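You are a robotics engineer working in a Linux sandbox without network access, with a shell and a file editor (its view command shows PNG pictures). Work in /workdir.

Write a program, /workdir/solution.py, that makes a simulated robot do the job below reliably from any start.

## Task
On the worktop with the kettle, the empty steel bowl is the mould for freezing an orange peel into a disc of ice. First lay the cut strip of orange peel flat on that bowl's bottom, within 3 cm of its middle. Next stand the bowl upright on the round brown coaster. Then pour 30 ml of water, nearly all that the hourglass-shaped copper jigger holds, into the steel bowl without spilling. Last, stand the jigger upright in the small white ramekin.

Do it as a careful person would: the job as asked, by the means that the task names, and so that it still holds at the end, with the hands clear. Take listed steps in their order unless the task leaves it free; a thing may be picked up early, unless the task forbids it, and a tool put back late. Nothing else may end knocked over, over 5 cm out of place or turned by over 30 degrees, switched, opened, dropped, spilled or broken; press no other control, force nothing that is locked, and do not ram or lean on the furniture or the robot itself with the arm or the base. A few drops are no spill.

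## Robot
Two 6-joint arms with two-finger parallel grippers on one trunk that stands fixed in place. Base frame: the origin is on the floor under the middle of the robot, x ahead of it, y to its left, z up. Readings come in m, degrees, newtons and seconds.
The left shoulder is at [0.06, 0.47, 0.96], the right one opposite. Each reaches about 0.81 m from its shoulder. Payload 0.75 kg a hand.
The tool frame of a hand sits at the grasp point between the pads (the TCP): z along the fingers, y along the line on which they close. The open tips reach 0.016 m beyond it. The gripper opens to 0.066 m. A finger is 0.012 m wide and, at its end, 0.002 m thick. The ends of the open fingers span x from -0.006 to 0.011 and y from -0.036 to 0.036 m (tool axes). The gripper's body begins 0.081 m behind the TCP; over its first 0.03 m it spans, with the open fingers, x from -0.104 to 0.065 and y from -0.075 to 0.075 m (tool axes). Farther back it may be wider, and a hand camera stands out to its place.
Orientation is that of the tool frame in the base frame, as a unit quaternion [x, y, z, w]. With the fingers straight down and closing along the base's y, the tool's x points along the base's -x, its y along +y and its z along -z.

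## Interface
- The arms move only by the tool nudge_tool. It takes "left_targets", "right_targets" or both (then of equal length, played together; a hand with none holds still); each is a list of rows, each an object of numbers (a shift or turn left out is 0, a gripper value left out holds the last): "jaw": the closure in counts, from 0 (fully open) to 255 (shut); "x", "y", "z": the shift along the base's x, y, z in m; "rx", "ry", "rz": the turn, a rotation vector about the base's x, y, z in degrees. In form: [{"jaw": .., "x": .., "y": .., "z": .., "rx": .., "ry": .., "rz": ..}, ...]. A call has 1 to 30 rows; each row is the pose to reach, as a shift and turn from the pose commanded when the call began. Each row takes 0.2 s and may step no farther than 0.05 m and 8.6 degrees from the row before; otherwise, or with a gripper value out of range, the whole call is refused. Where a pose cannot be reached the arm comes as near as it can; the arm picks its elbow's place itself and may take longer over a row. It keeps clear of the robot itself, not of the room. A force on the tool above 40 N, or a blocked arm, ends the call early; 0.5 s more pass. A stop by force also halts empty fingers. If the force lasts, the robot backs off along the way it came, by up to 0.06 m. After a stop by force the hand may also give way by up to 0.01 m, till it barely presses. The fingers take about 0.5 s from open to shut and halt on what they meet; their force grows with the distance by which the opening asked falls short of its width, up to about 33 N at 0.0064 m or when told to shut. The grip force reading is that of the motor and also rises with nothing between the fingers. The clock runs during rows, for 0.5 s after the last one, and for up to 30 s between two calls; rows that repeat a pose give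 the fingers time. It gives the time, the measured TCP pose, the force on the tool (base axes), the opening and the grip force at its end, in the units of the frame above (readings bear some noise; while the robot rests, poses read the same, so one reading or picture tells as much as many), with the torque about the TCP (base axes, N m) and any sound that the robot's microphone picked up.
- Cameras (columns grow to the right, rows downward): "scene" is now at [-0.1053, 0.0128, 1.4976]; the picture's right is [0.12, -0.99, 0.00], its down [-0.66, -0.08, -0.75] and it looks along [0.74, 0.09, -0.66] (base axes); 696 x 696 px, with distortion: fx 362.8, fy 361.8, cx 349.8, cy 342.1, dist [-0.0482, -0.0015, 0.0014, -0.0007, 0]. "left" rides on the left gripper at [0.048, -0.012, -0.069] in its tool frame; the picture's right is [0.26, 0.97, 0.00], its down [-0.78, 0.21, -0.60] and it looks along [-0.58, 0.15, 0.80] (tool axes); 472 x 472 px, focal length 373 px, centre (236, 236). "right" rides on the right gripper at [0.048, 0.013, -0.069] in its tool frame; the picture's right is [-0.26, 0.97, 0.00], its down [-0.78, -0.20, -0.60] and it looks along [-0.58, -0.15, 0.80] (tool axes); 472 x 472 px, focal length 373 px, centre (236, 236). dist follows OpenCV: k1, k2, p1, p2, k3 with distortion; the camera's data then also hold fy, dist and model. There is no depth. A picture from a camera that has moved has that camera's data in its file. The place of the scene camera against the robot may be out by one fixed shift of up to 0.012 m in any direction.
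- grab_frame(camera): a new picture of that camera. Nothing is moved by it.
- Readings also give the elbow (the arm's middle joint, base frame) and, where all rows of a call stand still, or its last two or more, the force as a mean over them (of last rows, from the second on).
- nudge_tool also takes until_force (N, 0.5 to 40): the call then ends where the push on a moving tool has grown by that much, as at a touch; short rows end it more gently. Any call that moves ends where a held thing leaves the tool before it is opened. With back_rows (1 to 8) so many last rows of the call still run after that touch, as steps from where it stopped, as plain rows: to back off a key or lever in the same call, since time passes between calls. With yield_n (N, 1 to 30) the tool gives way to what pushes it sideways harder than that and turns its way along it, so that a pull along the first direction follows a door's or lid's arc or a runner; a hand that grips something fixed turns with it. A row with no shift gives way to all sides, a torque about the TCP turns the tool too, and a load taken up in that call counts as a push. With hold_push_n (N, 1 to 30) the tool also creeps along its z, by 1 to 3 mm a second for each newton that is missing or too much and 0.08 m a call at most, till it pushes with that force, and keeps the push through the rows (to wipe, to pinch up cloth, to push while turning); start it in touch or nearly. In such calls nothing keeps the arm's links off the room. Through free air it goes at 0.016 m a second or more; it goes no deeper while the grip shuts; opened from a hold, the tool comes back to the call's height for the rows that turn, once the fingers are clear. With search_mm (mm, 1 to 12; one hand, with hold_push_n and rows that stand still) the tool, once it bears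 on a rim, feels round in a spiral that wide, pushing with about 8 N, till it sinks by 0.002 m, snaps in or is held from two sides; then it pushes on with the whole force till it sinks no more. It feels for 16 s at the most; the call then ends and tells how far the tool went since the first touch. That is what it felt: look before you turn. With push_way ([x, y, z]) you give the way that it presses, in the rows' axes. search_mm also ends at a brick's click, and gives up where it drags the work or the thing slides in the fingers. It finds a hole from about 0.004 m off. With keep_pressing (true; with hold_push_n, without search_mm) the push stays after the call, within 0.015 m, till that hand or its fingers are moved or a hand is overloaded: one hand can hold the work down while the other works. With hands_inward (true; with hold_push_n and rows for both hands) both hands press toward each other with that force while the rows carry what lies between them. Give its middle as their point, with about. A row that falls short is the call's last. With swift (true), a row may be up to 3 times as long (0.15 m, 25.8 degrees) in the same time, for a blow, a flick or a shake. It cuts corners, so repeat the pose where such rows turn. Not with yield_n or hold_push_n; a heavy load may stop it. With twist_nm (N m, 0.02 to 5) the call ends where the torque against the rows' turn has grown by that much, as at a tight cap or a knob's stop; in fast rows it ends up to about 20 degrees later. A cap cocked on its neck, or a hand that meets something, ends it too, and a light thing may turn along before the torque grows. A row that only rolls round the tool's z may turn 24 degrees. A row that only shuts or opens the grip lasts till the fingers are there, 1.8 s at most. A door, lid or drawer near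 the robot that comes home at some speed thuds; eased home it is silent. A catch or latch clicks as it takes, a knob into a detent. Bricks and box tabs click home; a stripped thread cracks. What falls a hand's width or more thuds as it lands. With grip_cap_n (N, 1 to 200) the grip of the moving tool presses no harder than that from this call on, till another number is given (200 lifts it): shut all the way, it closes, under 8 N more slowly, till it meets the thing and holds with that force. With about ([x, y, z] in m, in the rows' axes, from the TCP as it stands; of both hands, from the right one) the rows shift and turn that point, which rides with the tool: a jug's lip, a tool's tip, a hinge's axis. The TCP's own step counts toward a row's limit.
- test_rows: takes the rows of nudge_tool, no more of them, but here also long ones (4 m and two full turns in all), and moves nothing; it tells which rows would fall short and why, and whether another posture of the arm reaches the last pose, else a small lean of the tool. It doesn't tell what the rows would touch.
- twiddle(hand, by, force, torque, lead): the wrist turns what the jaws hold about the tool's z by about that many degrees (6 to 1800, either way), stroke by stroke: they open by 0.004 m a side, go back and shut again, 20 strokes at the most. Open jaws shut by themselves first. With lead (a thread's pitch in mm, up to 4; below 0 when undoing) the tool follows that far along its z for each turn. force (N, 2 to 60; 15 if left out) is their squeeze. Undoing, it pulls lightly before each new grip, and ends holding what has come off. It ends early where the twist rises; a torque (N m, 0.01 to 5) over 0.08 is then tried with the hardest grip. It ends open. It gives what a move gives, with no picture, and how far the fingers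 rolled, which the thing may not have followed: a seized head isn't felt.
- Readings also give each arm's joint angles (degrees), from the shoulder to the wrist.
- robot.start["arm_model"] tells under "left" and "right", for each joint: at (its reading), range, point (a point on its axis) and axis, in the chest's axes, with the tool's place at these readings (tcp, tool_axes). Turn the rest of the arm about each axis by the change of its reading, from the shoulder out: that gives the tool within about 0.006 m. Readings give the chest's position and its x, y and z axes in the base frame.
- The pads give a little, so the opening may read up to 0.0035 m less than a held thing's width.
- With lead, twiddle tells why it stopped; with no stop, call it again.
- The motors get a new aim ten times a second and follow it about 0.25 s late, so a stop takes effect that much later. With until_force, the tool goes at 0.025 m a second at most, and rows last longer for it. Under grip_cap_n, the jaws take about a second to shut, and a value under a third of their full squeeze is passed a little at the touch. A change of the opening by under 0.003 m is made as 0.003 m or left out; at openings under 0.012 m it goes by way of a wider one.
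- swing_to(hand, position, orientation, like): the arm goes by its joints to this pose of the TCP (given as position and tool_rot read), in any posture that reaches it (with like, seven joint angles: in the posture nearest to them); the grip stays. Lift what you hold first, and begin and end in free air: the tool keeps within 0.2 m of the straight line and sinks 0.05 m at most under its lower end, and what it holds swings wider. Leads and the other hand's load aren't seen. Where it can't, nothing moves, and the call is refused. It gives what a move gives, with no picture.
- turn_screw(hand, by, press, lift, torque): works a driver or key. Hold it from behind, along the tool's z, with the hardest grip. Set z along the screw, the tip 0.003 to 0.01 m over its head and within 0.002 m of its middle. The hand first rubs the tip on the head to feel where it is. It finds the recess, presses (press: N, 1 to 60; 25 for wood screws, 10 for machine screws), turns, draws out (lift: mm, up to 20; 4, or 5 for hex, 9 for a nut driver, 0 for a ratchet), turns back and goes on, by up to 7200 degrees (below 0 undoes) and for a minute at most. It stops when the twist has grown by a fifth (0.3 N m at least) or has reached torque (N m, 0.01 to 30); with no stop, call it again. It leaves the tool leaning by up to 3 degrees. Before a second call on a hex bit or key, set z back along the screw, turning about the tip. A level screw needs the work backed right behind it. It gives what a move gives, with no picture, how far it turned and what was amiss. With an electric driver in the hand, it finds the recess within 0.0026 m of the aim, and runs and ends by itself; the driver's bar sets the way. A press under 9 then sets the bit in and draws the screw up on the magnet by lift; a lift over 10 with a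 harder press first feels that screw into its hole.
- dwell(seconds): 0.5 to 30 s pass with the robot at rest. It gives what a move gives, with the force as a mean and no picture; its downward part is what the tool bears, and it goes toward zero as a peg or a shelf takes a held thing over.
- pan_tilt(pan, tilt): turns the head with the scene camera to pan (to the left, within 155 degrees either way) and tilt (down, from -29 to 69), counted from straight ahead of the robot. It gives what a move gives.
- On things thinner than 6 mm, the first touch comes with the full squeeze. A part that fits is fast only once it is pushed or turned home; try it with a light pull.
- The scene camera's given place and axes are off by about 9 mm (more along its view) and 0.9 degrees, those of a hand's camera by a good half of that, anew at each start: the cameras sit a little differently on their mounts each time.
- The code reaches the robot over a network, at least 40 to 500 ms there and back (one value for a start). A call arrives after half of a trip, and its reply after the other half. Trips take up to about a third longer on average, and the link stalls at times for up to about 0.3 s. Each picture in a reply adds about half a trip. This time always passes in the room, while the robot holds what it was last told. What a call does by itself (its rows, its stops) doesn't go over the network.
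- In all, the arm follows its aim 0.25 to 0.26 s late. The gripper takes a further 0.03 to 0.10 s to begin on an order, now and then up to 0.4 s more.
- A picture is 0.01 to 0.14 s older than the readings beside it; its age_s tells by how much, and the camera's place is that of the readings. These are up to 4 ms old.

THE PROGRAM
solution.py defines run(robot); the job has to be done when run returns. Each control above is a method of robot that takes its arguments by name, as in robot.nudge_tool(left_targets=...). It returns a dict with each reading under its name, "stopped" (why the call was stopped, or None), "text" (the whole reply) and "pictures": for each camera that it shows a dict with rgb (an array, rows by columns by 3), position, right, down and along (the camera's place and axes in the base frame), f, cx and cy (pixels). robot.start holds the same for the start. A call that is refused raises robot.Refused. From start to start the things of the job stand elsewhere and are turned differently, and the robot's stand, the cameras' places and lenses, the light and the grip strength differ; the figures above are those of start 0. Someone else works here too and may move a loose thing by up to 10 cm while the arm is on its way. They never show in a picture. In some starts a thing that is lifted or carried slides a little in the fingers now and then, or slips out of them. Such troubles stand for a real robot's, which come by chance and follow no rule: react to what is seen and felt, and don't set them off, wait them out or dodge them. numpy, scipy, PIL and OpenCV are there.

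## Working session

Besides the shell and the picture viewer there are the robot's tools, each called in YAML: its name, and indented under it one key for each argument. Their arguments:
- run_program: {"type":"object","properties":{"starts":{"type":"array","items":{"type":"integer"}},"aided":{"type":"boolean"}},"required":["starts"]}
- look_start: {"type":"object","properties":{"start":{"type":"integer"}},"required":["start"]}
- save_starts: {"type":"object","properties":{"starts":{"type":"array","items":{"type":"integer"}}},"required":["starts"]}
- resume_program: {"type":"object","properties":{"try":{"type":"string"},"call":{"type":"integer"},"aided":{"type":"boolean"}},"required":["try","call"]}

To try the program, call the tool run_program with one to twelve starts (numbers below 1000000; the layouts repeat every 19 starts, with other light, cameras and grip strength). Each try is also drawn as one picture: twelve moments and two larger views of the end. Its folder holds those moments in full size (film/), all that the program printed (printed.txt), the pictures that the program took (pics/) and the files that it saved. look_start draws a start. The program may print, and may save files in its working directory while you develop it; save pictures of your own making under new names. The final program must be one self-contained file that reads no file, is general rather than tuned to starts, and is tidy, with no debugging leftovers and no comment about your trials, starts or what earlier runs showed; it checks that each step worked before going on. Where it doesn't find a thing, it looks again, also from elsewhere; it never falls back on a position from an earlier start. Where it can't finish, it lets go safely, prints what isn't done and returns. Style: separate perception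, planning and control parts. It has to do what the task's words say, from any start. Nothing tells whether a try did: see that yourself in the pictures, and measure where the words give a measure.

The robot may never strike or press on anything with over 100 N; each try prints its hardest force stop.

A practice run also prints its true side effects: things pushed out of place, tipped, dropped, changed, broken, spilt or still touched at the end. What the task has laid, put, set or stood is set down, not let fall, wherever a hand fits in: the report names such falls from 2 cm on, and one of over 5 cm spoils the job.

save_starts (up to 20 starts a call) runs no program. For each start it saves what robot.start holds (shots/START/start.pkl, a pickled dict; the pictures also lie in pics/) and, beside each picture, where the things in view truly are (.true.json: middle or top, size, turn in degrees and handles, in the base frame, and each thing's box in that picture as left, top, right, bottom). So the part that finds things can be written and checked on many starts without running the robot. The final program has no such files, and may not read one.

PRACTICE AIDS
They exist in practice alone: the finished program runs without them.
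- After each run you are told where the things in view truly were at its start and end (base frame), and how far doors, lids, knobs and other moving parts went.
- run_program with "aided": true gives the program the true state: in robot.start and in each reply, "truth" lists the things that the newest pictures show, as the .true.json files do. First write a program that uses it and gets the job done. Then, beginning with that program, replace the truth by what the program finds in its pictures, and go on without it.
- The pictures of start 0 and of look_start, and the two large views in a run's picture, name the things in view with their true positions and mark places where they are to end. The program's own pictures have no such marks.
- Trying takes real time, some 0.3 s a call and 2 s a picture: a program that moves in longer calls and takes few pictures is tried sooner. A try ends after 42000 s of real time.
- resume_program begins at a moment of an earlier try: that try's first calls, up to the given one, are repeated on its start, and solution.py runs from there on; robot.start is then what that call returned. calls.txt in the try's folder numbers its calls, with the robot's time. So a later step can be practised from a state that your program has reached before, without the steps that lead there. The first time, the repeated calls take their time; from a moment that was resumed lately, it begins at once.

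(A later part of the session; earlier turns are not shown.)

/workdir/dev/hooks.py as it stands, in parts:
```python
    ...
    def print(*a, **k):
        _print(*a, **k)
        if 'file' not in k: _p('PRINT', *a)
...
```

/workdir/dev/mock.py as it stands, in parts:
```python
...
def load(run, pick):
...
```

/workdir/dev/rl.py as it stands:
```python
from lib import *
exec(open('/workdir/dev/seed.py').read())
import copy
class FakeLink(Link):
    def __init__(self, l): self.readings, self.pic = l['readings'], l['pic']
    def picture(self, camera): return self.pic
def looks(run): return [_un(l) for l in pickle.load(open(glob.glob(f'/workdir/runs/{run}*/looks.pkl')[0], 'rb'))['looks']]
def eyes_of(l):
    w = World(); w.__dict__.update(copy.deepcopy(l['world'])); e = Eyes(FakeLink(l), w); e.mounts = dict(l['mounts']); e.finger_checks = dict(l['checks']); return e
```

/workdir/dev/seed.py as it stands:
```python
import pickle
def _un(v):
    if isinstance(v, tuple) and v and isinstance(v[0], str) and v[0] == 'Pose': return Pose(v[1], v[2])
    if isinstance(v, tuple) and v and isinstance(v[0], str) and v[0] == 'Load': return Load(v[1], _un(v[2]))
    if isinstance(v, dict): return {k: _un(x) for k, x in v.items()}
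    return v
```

View /workdir/pics/v2.png

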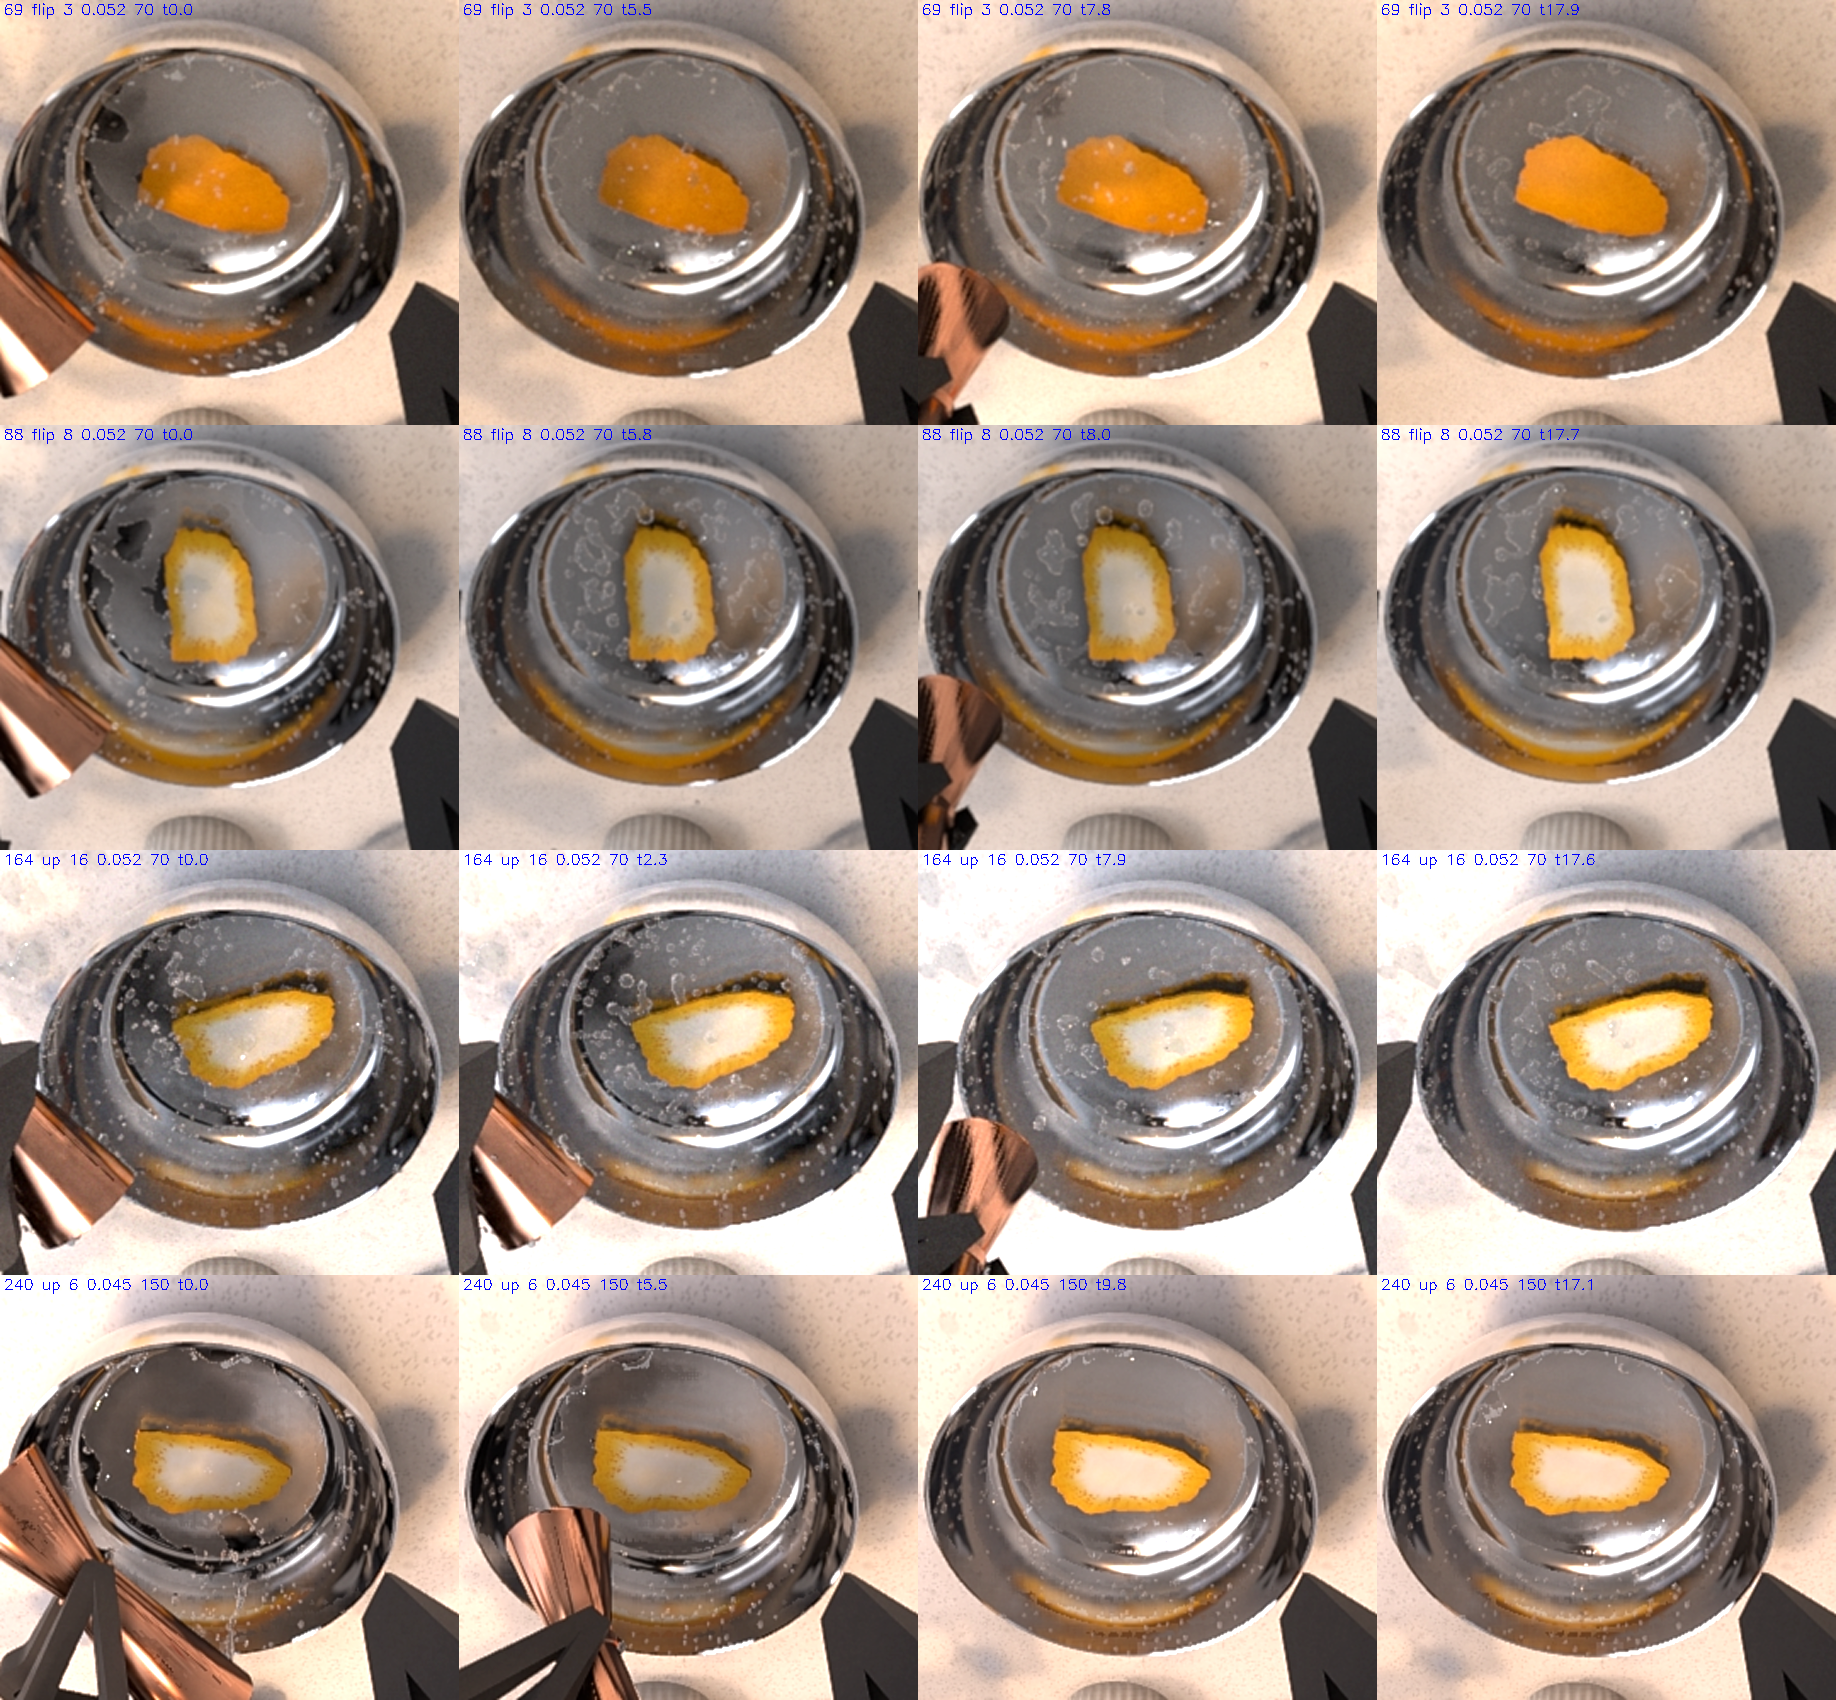

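```bash
cd /workdir; cat dev/t5.py; for s in 183 240 126 145 164 202 221 88 31 50 69; do echo $s; grep -E "snap" runs/034_start$s/dev.txt | sed -n '1p;$p' | cut -c1-300; done; ls runs/034_start183/pics | tail -5
```

```text
from rl import *
from rl import _un
np.set_printoptions(suppress=True, linewidth=220, precision=0)
SP = {190: 6, 193: 13, 195: 5, 203: 11, 204: 21}
for f in sorted(glob.glob('../runs/026_start1[01][16]') + glob.glob('../runs/029*')):
    run = os.path.basename(f); D = pickle.load(open(f + '/looks.pkl', 'rb')); L = [_un(l) for l in D['looks']]
    T = L[-1]['truth']; pk = T['orange peel']; b = np.array(T['steel cube bowl']['centre']); co = (np.array(pk['corners']) - b) * 1000; c = (np.array(pk['centre']) - b) * 1000
    print(run[-3:], 'SP%3s' % SP.get(int(run[-3:]), ''), 'c', c, 'r %.0f' % np.hypot(*c[:2]), 'corner r', np.hypot(co[:, 0], co[:, 1]), 'z', co[:, 2], 'top %.0f' % (1000 * (pk['top_z'] - b[2])), 'bowl-coaster', 1000 * (b - T['coaster']['centre']), T['steel cube bowl'].get('tilt'))
print(pk, T['steel cube bowl'])
183
[146 193s] snap {'name': 'orange peel', 'centre': [0.454, 0.084, 0.924], 'corners': [[0.485, 0.087, 0.925], [0.478, 0.107, 0.928], [0.423, 0.087, 0.926], [0.442, 0.06, 0.927]], 'top_z': 0.929} 31
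[163 216s] snap {'name': 'orange peel', 'centre': [0.454, 0.084, 0.924], 'corners': [[0.485, 0.087, 0.925], [0.478, 0.107, 0.928], [0.423, 0.087, 0.926], [0.442, 0.06, 0.927]], 'top_z': 0.929} 2
240
[137 172s] snap {'name': 'orange peel', 'centre': [0.455, 0.087, 0.924], 'corners': [[0.485, 0.09, 0.925], [0.477, 0.11, 0.928], [0.423, 0.088, 0.926], [0.443, 0.062, 0.927]], 'top_z': 0.929} 33
[157 197s] snap {'name': 'orange peel', 'centre': [0.455, 0.087, 0.924], 'corners': [[0.485, 0.091, 0.925], [0.477, 0.11, 0.928], [0.423, 0.088, 0.926], [0.444, 0.062, 0.927]], 'top_z': 0.929} 2
126
[142 200s] snap {'name': 'orange peel', 'centre': [0.447, 0.105, 0.924], 'corners': [[0.477, 0.104, 0.925], [0.473, 0.124, 0.928], [0.416, 0.112, 0.926], [0.432, 0.082, 0.927]], 'top_z': 0.929} 31
[159 224s] snap {'name': 'orange peel', 'centre': [0.447, 0.105, 0.924], 'corners': [[0.477, 0.104, 0.925], [0.473, 0.125, 0.928], [0.416, 0.112, 0.926], [0.432, 0.082, 0.927]], 'top_z': 0.929} 3
145
[182 225s] snap {'name': 'orange peel', 'centre': [0.46, 0.08, 0.924], 'corners': [[0.49, 0.086, 0.925], [0.481, 0.105, 0.928], [0.428, 0.079, 0.926], [0.451, 0.054, 0.927]], 'top_z': 0.929} 33
[204 254s] snap {'name': 'orange peel', 'centre': [0.46, 0.08, 0.924], 'corners': [[0.49, 0.085, 0.925], [0.481, 0.104, 0.928], [0.428, 0.08, 0.926], [0.45, 0.054, 0.927]], 'top_z': 0.929} 7
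164
[152 193s] snap {'name': 'orange peel', 'centre': [0.452, 0.094, 0.924], 'corners': [[0.478, 0.111, 0.925], [0.462, 0.125, 0.928], [0.423, 0.081, 0.926], [0.453, 0.067, 0.927]], 'top_z': 0.929} 31
[176 231s] snap {'name': 'orange peel', 'centre': [0.452, 0.094, 0.924], 'corners': [[0.478, 0.111, 0.925], [0.462, 0.125, 0.928], [0.423, 0.081, 0.926], [0.453, 0.067, 0.927]], 'top_z': 0.929} 3
202
[156 214s] snap {'name': 'orange peel', 'centre': [0.45, 0.087, 0.924], 'corners': [[0.479, 0.08, 0.925], [0.48, 0.101, 0.928], [0.421, 0.101, 0.926], [0.43, 0.068, 0.927]], 'top_z': 0.929} 30
[173 237s] snap {'name': 'orange peel', 'centre': [0.45, 0.087, 0.924], 'corners': [[0.479, 0.08, 0.925], [0.48, 0.101, 0.928], [0.421, 0.101, 0.926], [0.43, 0.069, 0.927]], 'top_z': 0.929} 4
221
[156 182s] snap {'name': 'orange peel', 'centre': [0.452, 0.086, 0.924], 'corners': [[0.482, 0.089, 0.925], [0.475, 0.109, 0.928], [0.42, 0.089, 0.926], [0.44, 0.062, 0.927]], 'top_z': 0.929} 30
[175 202s] snap {'name': 'orange peel', 'centre': [0.452, 0.086, 0.924], 'corners': [[0.482, 0.09, 0.925], [0.474, 0.11, 0.928], [0.42, 0.088, 0.926], [0.44, 0.062, 0.927]], 'top_z': 0.929} 4
88
[328 436s] snap {'name': 'orange peel', 'centre': [0.454, 0.087, 0.924], 'corners': [[0.478, 0.068, 0.927], [0.446, 0.117, 0.925], [0.427, 0.106, 0.928], [0.457, 0.056, 0.926]], 'top_z': 0.929} 31
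[348 464s] snap {'name': 'orange peel', 'centre': [0.454, 0.087, 0.924], 'corners': [[0.48, 0.08, 0.927], [0.445, 0.117, 0.925], [0.427, 0.106, 0.928], [0.457, 0.056, 0.926]], 'top_z': 0.929} 1
31
[280 426s] snap {'name': 'orange peel', 'centre': [0.452, 0.087, 0.924], 'corners': [[0.478, 0.07, 0.922], [0.448, 0.12, 0.922], [0.43, 0.108, 0.924], [0.446, 0.06, 0.922]], 'top_z': 0.928} 30
[295 448s] snap {'name': 'orange peel', 'centre': [0.452, 0.087, 0.924], 'corners': [[0.478, 0.07, 0.922], [0.448, 0.12, 0.922], [0.43, 0.108, 0.924], [0.446, 0.06, 0.922]], 'top_z': 0.928} 3
50
[174 217s] snap {'name': 'orange peel', 'centre': [0.456, 0.087, 0.924], 'corners': [[0.478, 0.072, 0.922], [0.482, 0.105, 0.922], [0.424, 0.095, 0.922], [0.428, 0.074, 0.924]], 'top_z': 0.928} 30
[193 239s] snap {'name': 'orange peel', 'centre': [0.456, 0.087, 0.924], 'corners': [[0.478, 0.072, 0.922], [0.482, 0.105, 0.922], [0.424, 0.095, 0.922], [0.428, 0.074, 0.924]], 'top_z': 0.928} 3
69
[226 319s] snap {'name': 'orange peel', 'centre': [0.455, 0.086, 0.924], 'corners': [[0.488, 0.084, 0.922], [0.48, 0.104, 0.924], [0.43, 0.098, 0.922], [0.433, 0.064, 0.922]], 'top_z': 0.928} 30
[243 341s] snap {'name': 'orange peel', 'centre': [0.455, 0.086, 0.924], 'corners': [[0.488, 0.084, 0.922], [0.48, 0.104, 0.924], [0.43, 0.098, 0.922], [0.433, 0.064, 0.922]], 'top_z': 0.928} 3
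184_left.png
187_left.json
187_left.png
188_scene.json
188_scene.png
```

```bash
cd /workdir; for r in $(ls runs | cut -c1-3 | sort -u); do d=$(ls -d runs/${r}_* | head -1); echo "$r n=$(ls -d runs/${r}_* | wc -l) $(ls -d runs/${r}_* | sed 's/.*start//' | tr '\n' ' ') | $(grep -hE '^LIP_|^POUR_AIM|^AIM' $d/solution.py | cut -c1-40 | tr '\n' ';') | $(head -c 100 $d/printed.txt | tr '\n' ';')"; done
```

```text
002 n=1 0  |  | /workdir/runs/002_start0 ['Refused', 'start'];['stopped', 'text', 'time', 'left_position', 'left_too
003 n=3 0 12 14  |  |  left t 3.4 p [0.2691 0.5031 1.1745] err mm [-0.9  3.1  4.5] deg [-0.9  0.5 -0. ] q [-9.7, -23.2, 0.
004 n=1 12  |  |  left t 6.0 p [0.3805 0.1311 0.9789] err mm [  0.5   1.1 -11.1] deg [1.2 0.6 0. ] q [46.8, 23.1, 0.0
005 n=1 12  |  |    touch z 0.9415 lag 4.6 F [2.7, -3.4, 5.6];   touch z 0.9383 lag 4.4 F [2.7, -2.0, 6.1];   touch z
006 n=4 12 15 18 9  |  |  right t 17.6 p [ 0.311  -0.1941  0.9959] err mm [ 1.2 -0.6  3. ] deg [ 0.3 -0.6 -0. ] q [67.4, -14.
007 n=1 12  |  |    TRUE tall copper jigger [0.362, -0.158, 1.078] 66 [1.025, 1.131] None None {};   TRUE tall copper
008 n=1 12  |  |    TRUE tall copper jigger [0.362, -0.157, 1.079] 73 [1.032, 1.126] None None {};   TRUE tall copper
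009 n=1 12  |  |    TRUE tall copper jigger [0.362, -0.156, 1.08] 79 [1.039, 1.122] None None {};   TRUE tall copper 
010 n=1 12  |  | Trouble: the peel has slipped from the fingers;Trouble: the peel has slipped from the fingers;Troubl
011 n=1 12  |  | closed [0.3842 0.1368 0.9264] w 0.0335 4.4 ([0.379, 0.131, 0.914], [0.913, 0.918, 0.916, 0.913], 0.9
012 n=1 12  |  | Trouble: the left arm was stopped: stopped in row 4 (left hand): the held thing left the tool; the c
013 n=1 12  |  | [(25, np.float64(0.007)), (30, np.float64(0.007)), (35, np.float64(0.016)), (40, np.float64(0.016)),
014 n=1 12  |  | 75 199.7 74.94634049850497;
015 n=1 12  |  | 75 213.9 74.7 [0.    0.001 0.   ];
016 n=1 12  | LIP_RADIUS = 0.052      # distance of th; | 
017 n=1 12  | LIP_RADIUS = 0.052      # distance of th; | fall 0.08364252210717184;fall 0.08364252210717185;
018 n=1 12  | LIP_RADIUS = 0.052      # distance of th; | 
019 n=1 12  | LIP_RADIUS = 0.052      # distance of th; | cost 2.4 lip [-0.032 -0.037] heading -17 [164. 145. 126. 112. 106.  95.  89.  80.];took 2.2 tilt 74.
020 n=1 12  | LIP_RADIUS = 0.052      # distance of th; | cost 2.6 lip [-0.047  0.002] heading -17 [143. 124. 112. 101.  92.  87.  85.  85.];took 2.0 tilt 74.
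021 n=1 12  | LIP_RADIUS = 0.052      # distance of th; | cost 2.6 lip [-0.047  0.002] heading -17 [143. 124. 112. 101.  92.  87.  85.  85.];took 2.0 tilt 74.
022 n=1 12  | LIP_RADIUS = 0.052      # distance of th; | cost 2.4 lip [-0.032 -0.037] heading -17 [164. 145. 126. 112. 106.  95.  89.  80.];took 2.1 tilt 74.
023 n=1 12  | LIP_RADIUS = 0.052      # distance of th; | cost 2.4 lip [-0.049 -0.022] heading -17 [143. 124. 112.  93.  88.  81.  75.  71.];took 2.4 tilt 74.
024 n=1 12  | LIP_RADIUS = 0.052      # distance of th; | Traceback (most recent call last):;  File "<frozen runpy>", line 203, in _run_module_as_main;  File 
025 n=1 12  | LIP_RADIUS = 0.052      # distance of th; | 
026 n=3 101 115 116  | LIP_RADIUS = 0.052      # distance of th;LIP_ASIDE = 70          # angle between ; | water 37.56307269894552;Done.;calls 165 time 204.1 water 37.56307269894552;
027 n=1 115  |  | start [0.558, 0.364, 0.917] [[0.584, 0.38, 0.917], [0.569, 0.395, 0.919], [0.528, 0.352, 0.919], [0.
028 n=1 115  | LIP_RADIUS = 0.052      # distance of th;LIP_ASIDE = 70          # angle between ; | None;
029 n=12 190 191 193 194 195 197 198 199 200 201 203 204  | LIP_RADIUS = 0.052      # distance of th;LIP_ASIDE = 70          # angle between ; | Trouble: the left arm was stopped: stopped in row 3 (left hand): the held thing left the tool; the c
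031 n=2 31 50  | LIP_RADIUS = 0.052      # distance of th;LIP_ASIDE = 70          # angle between ; | 
032 n=12 107 126 145 164 183 202 221 240 31 50 69 88  | LIP_RADIUS = 0.052      # distance of th;LIP_ASIDE = 70          # angle between ; | variant none 0 0.052 70;water 37.449096714958465;Traceback (most recent call last):;  File "<frozen 
033 n=8 0 1 2 3 4 5 6 7  | LIP_RADIUS = 0.052      # distance of th;LIP_ASIDE = 70          # angle between ; | ok;
034 n=12 107 126 145 164 183 202 221 240 31 50 69 88  | LIP_RADIUS = 0.052      # distance of th;LIP_ASIDE = 70          # angle between ; | variant none 0 0.052 70;water 37.449096714958465;
```

```bash
cd /workdir; python3 - <<'E'
import pickle, cv2, numpy as np
rows=[]
for s in (183,240,221):
    S=pickle.load(open(f'runs/034_start{s}/shots.pkl','rb'))
    print(s,[round(t,1) for t,_ in S])
    ims=[]
    for t,im in S[1:4]:
        im=cv2.resize(np.ascontiguousarray(im[30:290,105:395,::-1]),None,fx=2.2,fy=2.2,interpolation=cv2.INTER_CUBIC)
        im=np.clip(im*1.25,0,255).astype(np.uint8)
        cv2.putText(im,'%s t%.1f'%(s,t),(3,14),0,0.5,(255,0,0),1); ims.append(im)
    rows.append(np.hstack(ims))
cv2.imwrite('pics/v.png',np.vstack(rows))
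E
```

```text
183 [-4.9, 0.0, 2.1, 5.5, 7.8, 10.1, 12.6, 15.1, 17.7]
240 [-8.1, -3.9, 0.0, 0.0, 2.2, 5.5, 7.6, 9.8, 12.2, 14.6, 17.1]
221 [-2.8, 0.0, 1.6, 4.6, 6.6, 8.5, 10.7, 12.8, 15.0, 17.1]
```

View /workdir/pics/v.png

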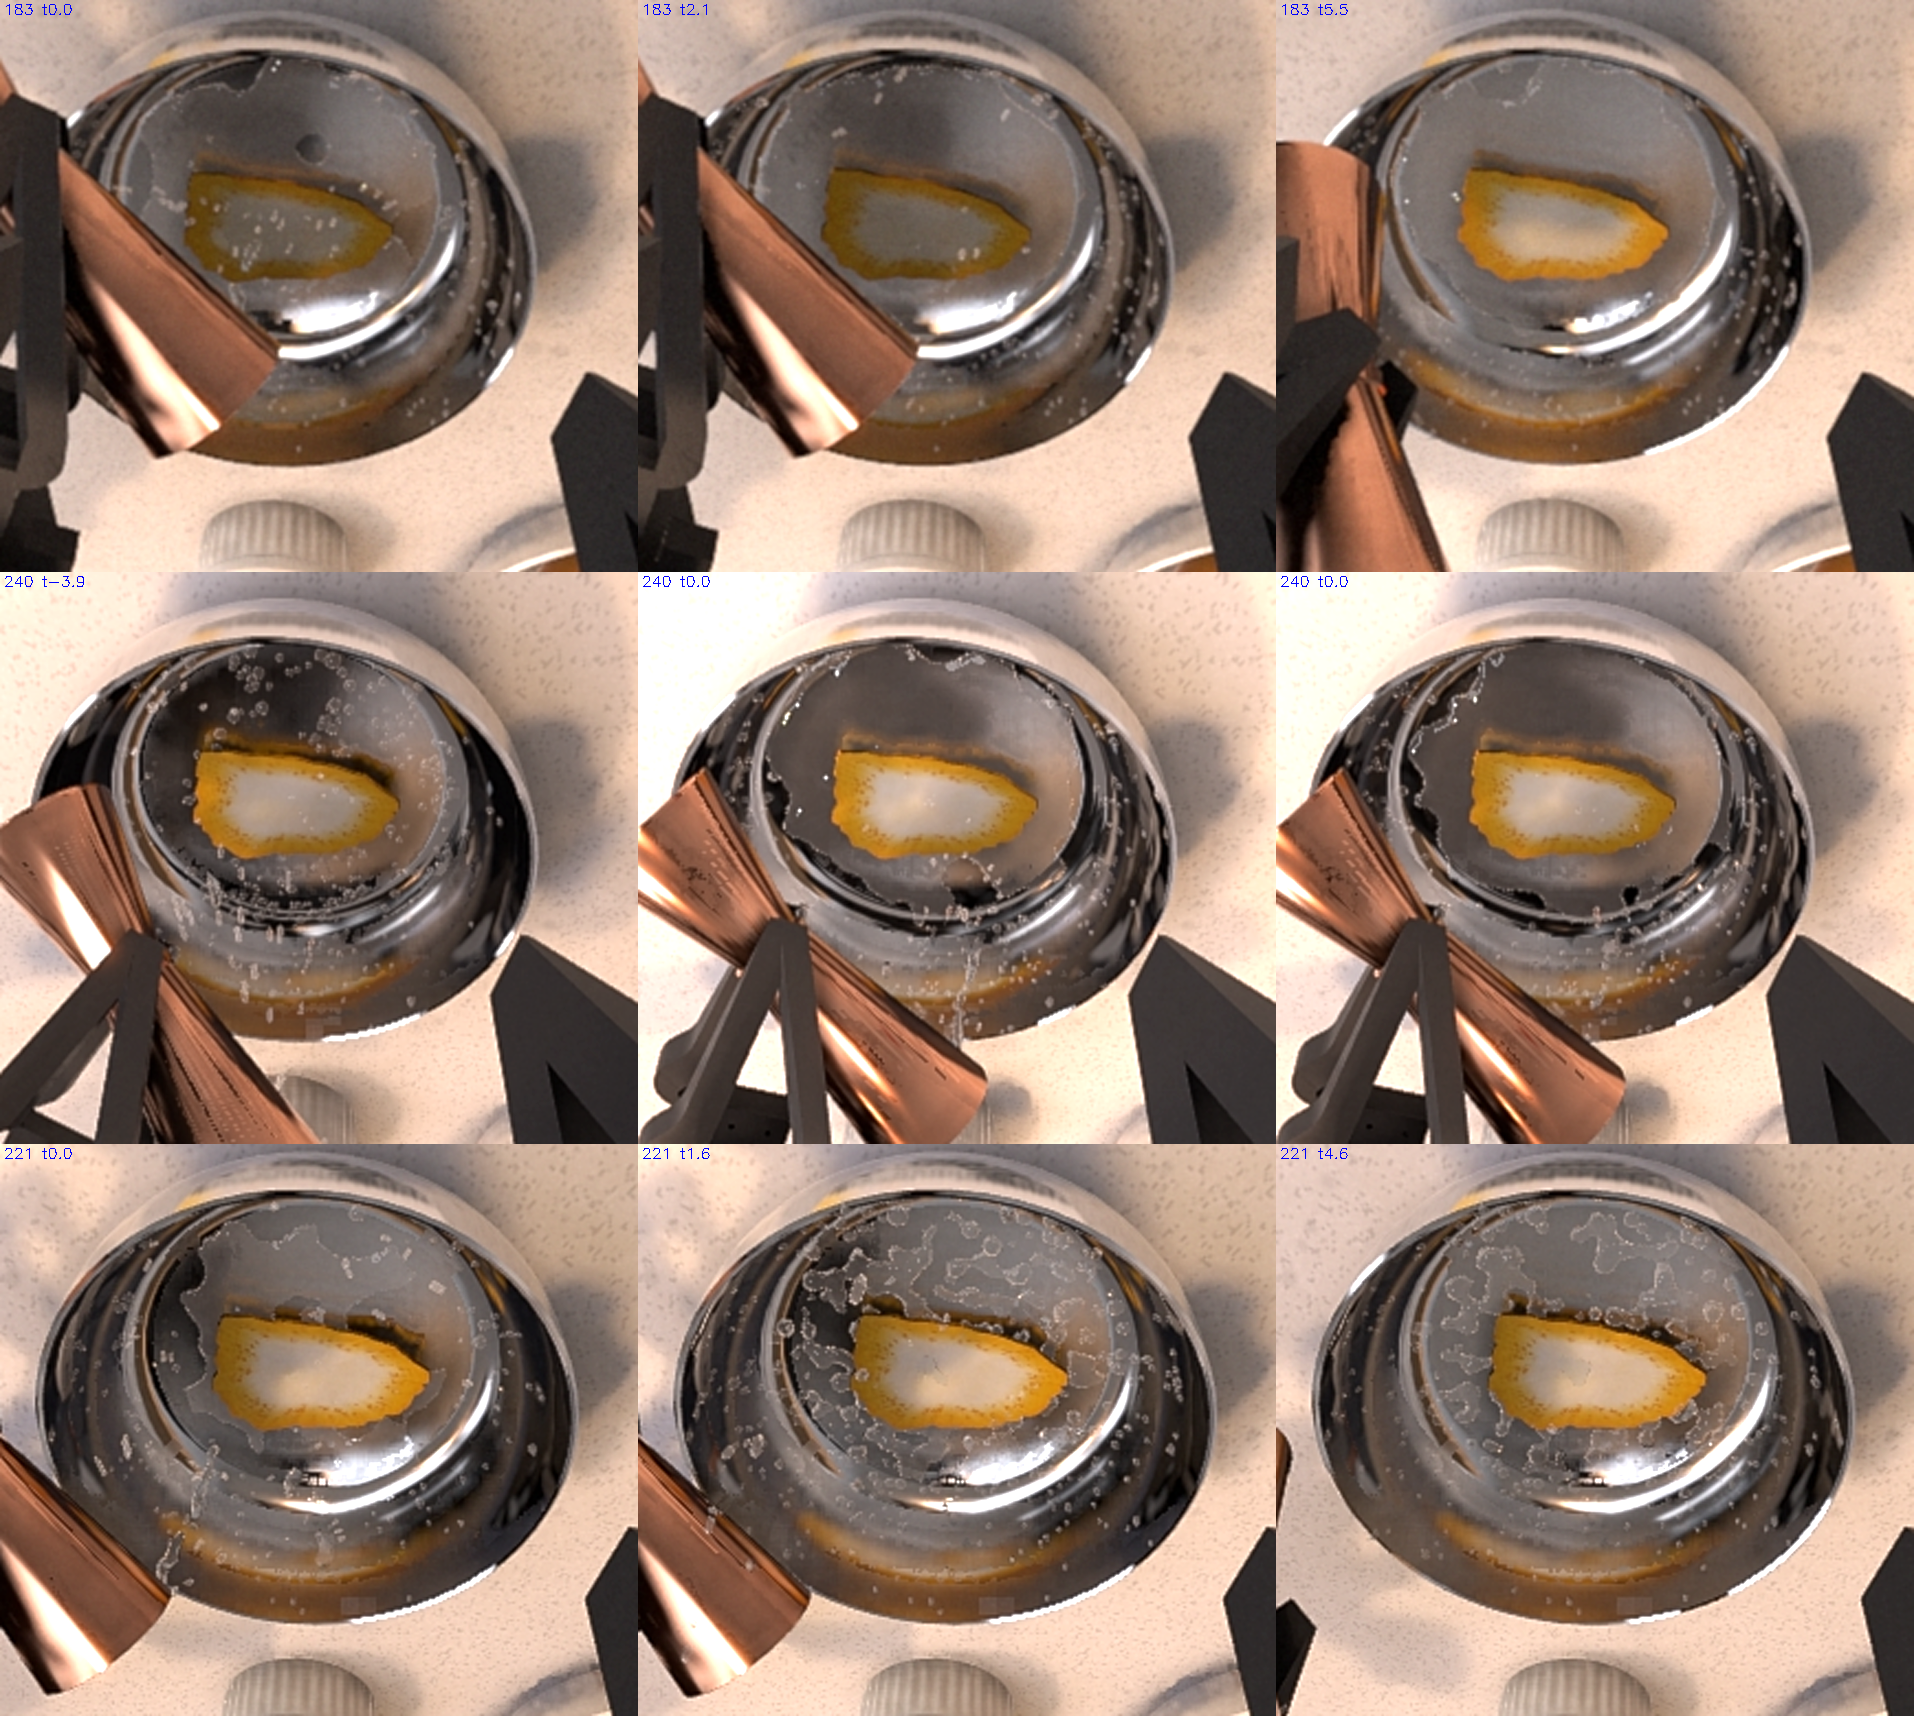

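```bash
cd /workdir; cat dev/mock.py; cat dev/sub.py; cat build.sh; ls shots; cat src/c_world.py | sed -n 1,400p
```

```text
"""Smoke test of solution.py from a logged moment with a kinematic stand-in for the robot."""
import sys, os, pickle, glob, copy, numpy as np
from scipy.spatial.transform import Rotation as Ro
def load(run, pick):
    os.makedirs('/tmp/mock', exist_ok=True); os.chdir('/tmp/mock')
    G = {'__name__': 'sol'}; exec(open('/workdir/solution.py').read(), G); exec(open('/workdir/dev/seed.py').read(), G)
    L = [G['_un'](l) for l in pickle.load(open(glob.glob(f'/workdir/runs/{run}*/looks.pkl')[0], 'rb'))['looks']]
    l = pick(L); pics = {x['camera']: x['pic'] for x in L if x['call'] <= l['call']}
    class Robot:
        class Refused(Exception): pass
        def __init__(s): s.start = dict(l['readings'], pictures=pics, stopped=None, text=''); s.r = dict(s.start); s.log = []
        def nudge_tool(s, **k):
            r = s.r = dict(s.r)
            for side in ('left', 'right'):
                if side + '_targets' in k:
                    rows = k[side + '_targets']; assert 1 <= len(rows) <= 30; w = rows[-1]; r['time'] += 0.6 + 0.2 * len(rows)
                    r[side + '_position'] = list(np.add(r[side + '_position'], [w.get(a, 0) for a in 'xyz']))
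                    r[side + '_tool_rot'] = list((Ro.from_rotvec([w.get('r' + a, 0) for a in 'xyz'], degrees=True) * Ro.from_quat(r[side + '_tool_rot'])).as_quat())
                    if 'jaw' in w: r[side + '_width'] = 0.066 * (1 - w['jaw'] / 255)
            return r
        def dwell(s, seconds): s.r = dict(s.r, time=s.r['time'] + seconds); return s.r
        def pan_tilt(s, **k): return s.r
        def grab_frame(s, camera):
            p = dict(pics[camera])
            if camera != 'scene':
                c = G['Pose'](np.array(s.r[camera + '_position']), Ro.from_quat(s.r[camera + '_tool_rot']).as_matrix()) @ l['mounts'][camera]
                p.update(position=c.p, right=c.R[:, 0], down=c.R[:, 1], along=c.R[:, 2], rgb=p['rgb'] * 0 + 100)
            return dict(pictures={camera: p}, stopped=None, text='')
    init = G['Job'].__init__
    def seeded(job, robot):
        init(job, robot); job.world.__dict__.update(copy.deepcopy(l['world'])); job.eyes.mounts = dict(l['mounts']); job.eyes.finger_checks = dict(l['checks']); job.water = 37.0
        job.jigger_arm = next((a for a in job.arms.values() if a.load and a.load.name == 'jigger'), None)
    G['Job'].__init__ = seeded
    return G, Robot
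def sub(p,*pairs):
    s=open('/workdir/src/'+p).read()
    for a,b in pairs:
        assert s.count(a)==1,(p,a,s.count(a))
        s=s.replace(a,b)
    open('/workdir/src/'+p,'w').write(s)
#!/bin/bash
cd /workdir
cat src/[a-f]_*.py > solution.py
[ "$1" = dev ] && cat dev/hooks.py >> solution.py
python3 -c "compile(open('solution.py').read(),'s','exec')"
0
1
10
107
11
12
126
13
14
145
15
16
164
17
18
183
2
202
221
240
3
31
4
5
50
6
69
7
8
88
9
# ======================================================================================================
# Perception: what is known of the things, the cameras and the joints
# ======================================================================================================

THINGS = ("peel", "bowl", "coaster", "jigger", "ramekin")
JOINT_SLOP = np.array([0.12, 0.2, 0.2, 0.5, 0.5, 0.6])      # share of a joint's error that varies with posture
Load = namedtuple("Load", "name pose")                      # a held thing and its pose in the tool frame


class World:
    """A Kalman filter over the errors of cameras and joints and the places of the things."""

    def __init__(self):
        spreads = {"room": [1.0], "scene camera": [0.012] * 3 + [1.0] * 3}
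        for side in SHOULDERS:
            spreads[side + " camera"] = [0.007] * 3 + [0.55] * 3
            spreads[side + " joints"] = [0.7, 0.8, 0.8, 2, 2, 3]
            spreads[side + " slop"] = list(JOINT_SLOP)
        spreads.update({name: [1.0, 1.0] for name in THINGS})
        ends = np.cumsum([len(spread) for spread in spreads.values()])
        self.slots = {key: np.arange(end - len(spreads[key]), end) for key, end in zip(spreads, ends)}
        self.state = np.zeros(ends[-1])
        self.covariance = np.diag(np.concatenate(list(spreads.values())) ** 2)
        self.known = set()          # things whose place on the worktop is known
        self.fixtures = {}          # other obstacles, as (foot, radius, height)
        self.loads = {side: None for side in SHOULDERS}
        self.peel_axis, self.peel_width = 0.0, 0.0

    def foot(self, name, state=None):
        return at_height((self.state if state is None else state)[self.slots[name]], self.floor_under(name))

    def floor_under(self, name):
        bearers = {"peel": ("bowl", "coaster"), "bowl": ("coaster",), "jigger": ("ramekin", "coaster")}
        for bearer in bearers.get(name, ()):
            apart = gap(self.state[self.slots[name]], self.state[self.slots[bearer]])
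            if bearer in self.known and apart < SHAPES[bearer].radius:
                return self.floor_under(bearer) + FLOORS[bearer]
        return TOP

    def put(self, name, place, spread):
        self._blur(name, 0, spread)
        self.state[self.slots[name]] = place[:2]
        self.known.add(name)

    def joint_errors(self, side, state=None):
        state = self.state if state is None else state
        return state[self.slots[side + " joints"]] + state[self.slots[side + " slop"]]

    def arm_moved(self, side, degrees):
        keep = np.exp(-degrees / 40)
        self._blur(side + " slop", keep, JOINT_SLOP * np.sqrt(1 - keep ** 2))

    def head_moved(self):
        self._blur("scene camera", 1, [0.005] * 3 + [0.5] * 3)

    def _blur(self, key, keep, spread):
        slot = self.slots[key]
        self.state[slot] *= keep
        self.covariance[slot] *= keep
        self.covariance[:, slot] *= keep
        self.covariance[slot, slot] += np.square(spread)

    def _slopes(self, keys, function, state):
        value = function(state)
        slopes = np.zeros((len(value), len(state)))
        for index in np.concatenate([self.slots[key] for key in keys]):
            nudged = state.copy()
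            nudged[index] += 1e-4
            slopes[:, index] = (function(nudged) - value) / 1e-4
        return value, slopes

    def foresee(self, keys, function):
        """Value and covariance of a function of the state that depends on these slots."""
        value, slopes = self._slopes(keys, function, self.state)
        return value, slopes @ self.covariance @ slopes.T

    def surprise(self, keys, misses):
        value, spread = self.foresee(keys, misses)
        return float(np.sqrt(value @ np.linalg.solve(spread + np.eye(len(value)), value)))

    def correct(self, keys, misses, softness=(None, None)):
        """Takes in a measurement; misses(state) is counted in its standard deviations.

        There is one pass for each softness: the size from which on a miss counts as an outlier.
        """
        state = self.state
        for soft in softness:
            value, slopes = self._slopes(keys, misses, state)
            noise = np.ones(len(value)) if soft is None else 1 + (value / soft) ** 2
            spread = slopes @ self.covariance @ slopes.T + np.diag(noise)
            gain = np.linalg.solve(spread, slopes @ self.covariance).T
            state = self.state + gain @ (slopes @ (state - self.state) - value)
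        covariance = self.covariance - gain @ slopes @ self.covariance
        self.state, self.covariance = state, (covariance + covariance.T) / 2


class View:
    """A picture that is tied to the World: it is posed by the World's state and corrects it."""

    WORKTOP = [(x, y) for x in (0.33, 0.53, 0.73) for y in (-0.4, -0.2, 0.0, 0.2, 0.4)]

    def __init__(self, picture, world, camera, mount):
        self.picture, self.world, self.camera, self.mount = picture, world, camera, mount
        self.carrier = picture.camera @ mount.inverse()
        self.keys = [camera + " camera"]
        if camera in SHOULDERS:
            self.keys += [camera + " joints", camera + " slop"]
            self.joints = joints_for(camera, self.carrier)
        self.sightings = {}
        self.repose()

    def mount_at(self, state):
        error = state[self.world.slots[self.camera + " camera"]]
        return Pose(error[:3], turn(error[3:])) @ self.mount

    def camera_at(self, state):
        if self.camera not in SHOULDERS:
            return self.carrier @ self.mount_at(state)
        return tool_pose(self.camera, self.joints + self.world.joint_errors(self.camera, state)) @ self.mount_at(state)

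    def repose(self):
        self.picture.camera = self.camera_at(self.world.state)

    def hide(self, points, margin):
        if self.picture.camera.to_inner(points)[:, 2].min() > 0.005:
            self.picture.hide(self.picture.project(points), margin)

    def use_fingers(self, width):
        """Corrects the hand camera's mount by where the fingers show; tells whether they were found."""
        mount = self.picture.camera = self.mount_at(self.world.state)
        shift = locate_fingers(self.picture, width)
        if shift is not None:
            seen = mount.to_inner(shift)

            def misses(state):
                return (self.mount_at(state).to_inner(np.zeros(3)) - seen) / 0.001

            if self.world.surprise(self.keys[:1], misses) < 5:
                self.world.correct(self.keys[:1], misses)
        self.repose()
        return shift is not None

    def use_straight_edges(self):
        """Corrects the camera's turn by the edges that run along the room's axes."""
        normals, mids, lengths = straight_edges(self.picture)
        keys = self.keys + ["room"]

        def slants(state):
            axes = about_z(state[self.world.slots["room"][0]]) @ self.camera_at(state).R
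            return normals @ axes.T / np.sqrt(1.05 - (mids @ axes.T) ** 2)

        if len(lengths) < 2:
            return
        slant, spread = self.world.foresee(keys, lambda state: slants(state).ravel())
        noise = 0.004 + 0.35 / lengths
        doubt = np.sqrt(np.diag(spread)).reshape(-1, 3)
        off = np.abs(slant).reshape(-1, 3) / np.hypot(doubt, noise[:, None])
        rows = np.flatnonzero((off.min(1) < 3) & (np.sort(off, axis=1)[:, 1] > 3))
        axes = off.argmin(1)[rows]
        if len(rows) >= 2 and (len(rows) >= 6 or doubt[rows, axes].max() < 0.025):
            noise = noise[rows] * np.sqrt(np.maximum(1, np.bincount(axes)[axes] / 10))
            self.world.correct(keys, lambda state: slants(state)[rows, axes] / noise, (4, 2, 1, 1))
            self.repose()

    def _points(self, name):
        foot = self.world.foot(name)
        return foot + (Shape.circle(0.005, 0.03, 8) if name == "peel" else SHAPES[name].surface())

    def _share_shown(self, name):
        points = self._points(name)
        return (self.picture.shows(self.picture.project(points))
                & (self.picture.camera.to_inner(points)[:, 2] > 0.02)).mean()

    def _measure(self, name, feet, reach, lifts, least):
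        """A point of the thing as (its place, its height over the foot, its covariance), or None."""
        if name == "peel":
            patch = find_peel(self.picture, feet[0] + UP * 0.005, reach if len(feet) == 1 else 0.6)
            if not (patch and patch.whole):
                return None
            way = patch.middle - self.picture.camera.p
            if self.camera in SHOULDERS or name not in self.world.known:
                self.world.peel_axis, self.world.peel_width = long_axis(patch.outline)
            return patch.middle, 0.005, np.outer(way, way) * 0.2 ** 2 + np.eye(3) * 0.0015 ** 2
        found = find_shape(self.picture, SHAPES[name], feet, reach, lifts)
        if not found or found[1] < least or found[0].quality < 0.3:
            return None
        if found[0].share < (0.12 if reach < 0.06 and found[0].quality > 0.85 else 0.2):
            return None
        seen = self.sightings[name] = found[0]
        if any(gap(seen.pose.p, foot) < radius for foot, radius, _ in self.world.fixtures.values()):
            return None
        return seen.pose.to_outer(UP * seen.middle), seen.middle, seen.covariance

    def _take_in(self, name, point, height, covariance):
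        """Corrects the World by a measured point; only a clear sighting may tell it that a thing has moved."""
        camera, keys = self.picture.camera, self.keys + [name]
        seen = camera.to_inner(point)
        covariance = (camera.R.T @ covariance @ camera.R + np.outer(seen, seen) * 0.012 ** 2
                      + np.eye(3) * (0.0007 + 0.002 * seen[2]) ** 2)
        whiten = np.linalg.inv(np.linalg.cholesky(covariance))

        def misses(state):
            return whiten @ (self.camera_at(state).to_inner(self.world.foot(name, state) + UP * height) - seen)

        if name not in self.world.known or self.world.surprise(keys, misses) > 4:
            sighting = self.sightings.get(name)
            if sighting and name in self.world.known and sighting.quality * min(sighting.share, 0.5) < 0.25:
                return False
            self.world.put(name, point, 0.1)
            if self.world.surprise(keys, misses) > 3:
                whiten = whiten / self.world.surprise(keys, misses)
        self.world.correct(keys, misses)
        self.repose()
        return True

    def _spot(self, name, wanted):
        """Looks for one thing: at its place, then round about, and on the whole worktop if it is lost."""
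        found = None
        if name in self.world.known:
            foot, shown = self.world.foot(name), self._share_shown(name)
            _, spread = self.world.foresee(self.keys + [name],
                                           lambda state: self.camera_at(state).to_inner(self.world.foot(name, state)))
            reach = np.clip(2.5 * np.sqrt(np.trace(spread)), 0.012, 0.05)
            lifts = np.arange(-1, 1.1, 0.5) * reach / 2 if reach > 0.02 else (0.0,)
            if shown > 0.15:
                found = self._measure(name, [foot], reach + 0.01 * (name == "peel"), lifts, 0.1)
            if not found and (wanted or shown > 0.7):
                found = self._measure(name, [foot], 0.125, (0.0,), 0.2)
        elif wanted:
            feet = sorted((at_height(spot, TOP) for spot in self.WORKTOP), key=lambda foot: gap(foot, (0.5, 0)))
            found = self._measure(name, feet, 0.1, (-0.01, 0.01), 0.17)
        return bool(found) and self._take_in(name, *found)

    def spot_things(self, wanted):
        """Takes in all things that show, the nearest first, and returns their names."""
        def distance(name):
            if name not in self.world.known:
                return 0 if name == "peel" else 10
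            top = self._points(name)[:, 2].max()
            nested = 0.06 * (name in ("peel", "jigger"))
            return np.linalg.norm(at_height(self.world.foot(name), top) - self.picture.camera.p) - nested

        seen = set()
        for name in sorted(THINGS, key=distance):
            if self._spot(name, name in wanted):
                seen.add(name)
                if name != "peel":
                    self.hide(self._points(name), 1)
        return seen

    def spot_fixtures(self):
        feet = [at_height(spot, TOP) for spot in self.WORKTOP + [(0.53, -0.6), (0.73, -0.6)]]
        kettle = find_shape(self.picture, SHAPES["kettle"], feet, 0.1)
        if kettle and kettle[1] > 0.08:
            self.world.fixtures["kettle"] = (kettle[0].pose.p, 0.11, 0.25)
        fruit = [patch.middle for area, patch in find_patches(self.picture, "fruit", TOP + 0.06)
                 if area > 0.004 and np.linalg.norm(patch.middle[:2]) < 1.1]
        if fruit:
            self.world.fixtures["fruit"] = (at_height(fruit[0], TOP), 0.115, 0.09)


class Eyes:
    """Takes pictures and brings the World up to date with them."""

    def __init__(self, link, world):
        self.link, self.world = link, world
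        self.mounts = {}
        self.finger_checks = {side: 0 for side in SHOULDERS}

    def view(self, camera):
        """A new View in which the robot and what it holds are marked as hidden."""
        picture = Picture(self.link.picture(camera))
        if camera not in SHOULDERS:
            view = View(picture, self.world, camera, Pose(np.zeros(3), picture.camera.R))
            for side in SHOULDERS:
                elbow, wrist, tool = arm_chain(side, self.true_joints(side))
                for part in [link_points(SHOULDERS[side], elbow), link_points(elbow, wrist)]:
                    view.hide(part, 2)
                for part in GRIPPER_PARTS:
                    view.hide(tool.to_outer(part), 2)
        else:
            if camera not in self.mounts:
                self.mounts[camera] = self.link.pose(camera).inverse() @ picture.camera
            view = View(picture, self.world, camera, self.mounts[camera])
            if self.finger_checks[camera] < 3 and self.link.width(camera) > 0.045 and not self.world.loads[camera]:
                self.finger_checks[camera] += view.use_fingers(self.link.width(camera))
        for side in [camera] if camera in SHOULDERS else SHOULDERS:
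            tool = tool_pose(side, self.true_joints(side))
            for finger in (-1, 1):
                view.hide(tool.to_outer(finger_corners(self.link.width(side), finger)), 6 if side == camera else 2)
        return view

    def true_joints(self, side):
        return joints_for(side, self.link.pose(side)) + self.world.joint_errors(side)

    def look(self, camera, *wanted):
        """Looks at all things, and harder for the wanted ones; returns the View and the names of those seen."""
        view = self.view(camera)
        for side, load in self.world.loads.items():
            if load and camera in (side, "scene"):
                self._check_load(view, side, load)
        if camera not in SHOULDERS:
            view.use_straight_edges()
        seen = view.spot_things(wanted)
        if camera in SHOULDERS:
            view.use_straight_edges()
        return view, seen

    def peel_between_fingers(self, side):
        picture = self.view(side).picture
        spots = box_points((0.008, 0.034), (-0.015, 0.015), (TIP - 0.006, TIP + 0.006))
        pixels = picture.project(tool_pose(side, self.true_joints(side)).to_outer(spots))
        return picture.look_up(np.maximum(picture.materials["peel"], picture.materials["fruit"]), pixels).mean() > 0.15

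    def _check_load(self, view, side, load):
        """Follows a held thing that has slid in the fingers, and marks it as hidden."""
        tool = tool_pose(side, self.true_joints(side))
        if load.name == "peel":
            view.hide((tool @ load.pose).to_outer(box_points((-0.035, 0.035), (-0.025, 0.025), (0, 0.01))), 3)
            return
        shape, pose = SHAPES[load.name], tool @ load.pose
        seen = None
        if load.name == "jigger" and view.camera == side:
            seen = fit_shape(view.picture, shape, pose, [0.003] * 3 + [3, 5], 0.004)
        elif load.name == "bowl" and view.camera == "scene":
            seen = fit_shape(view.picture, shape, pose, [0.01, 0.01, 0.002, 3, 3], 0.015)
        if seen and seen.quality > (0.2 if load.name == "jigger" else 0.6):
            pose = seen.pose
            self.world.loads[side] = Load(load.name, tool.inverse() @ pose)
        view.hide(pose.to_outer(shape.surface()), 3)
```

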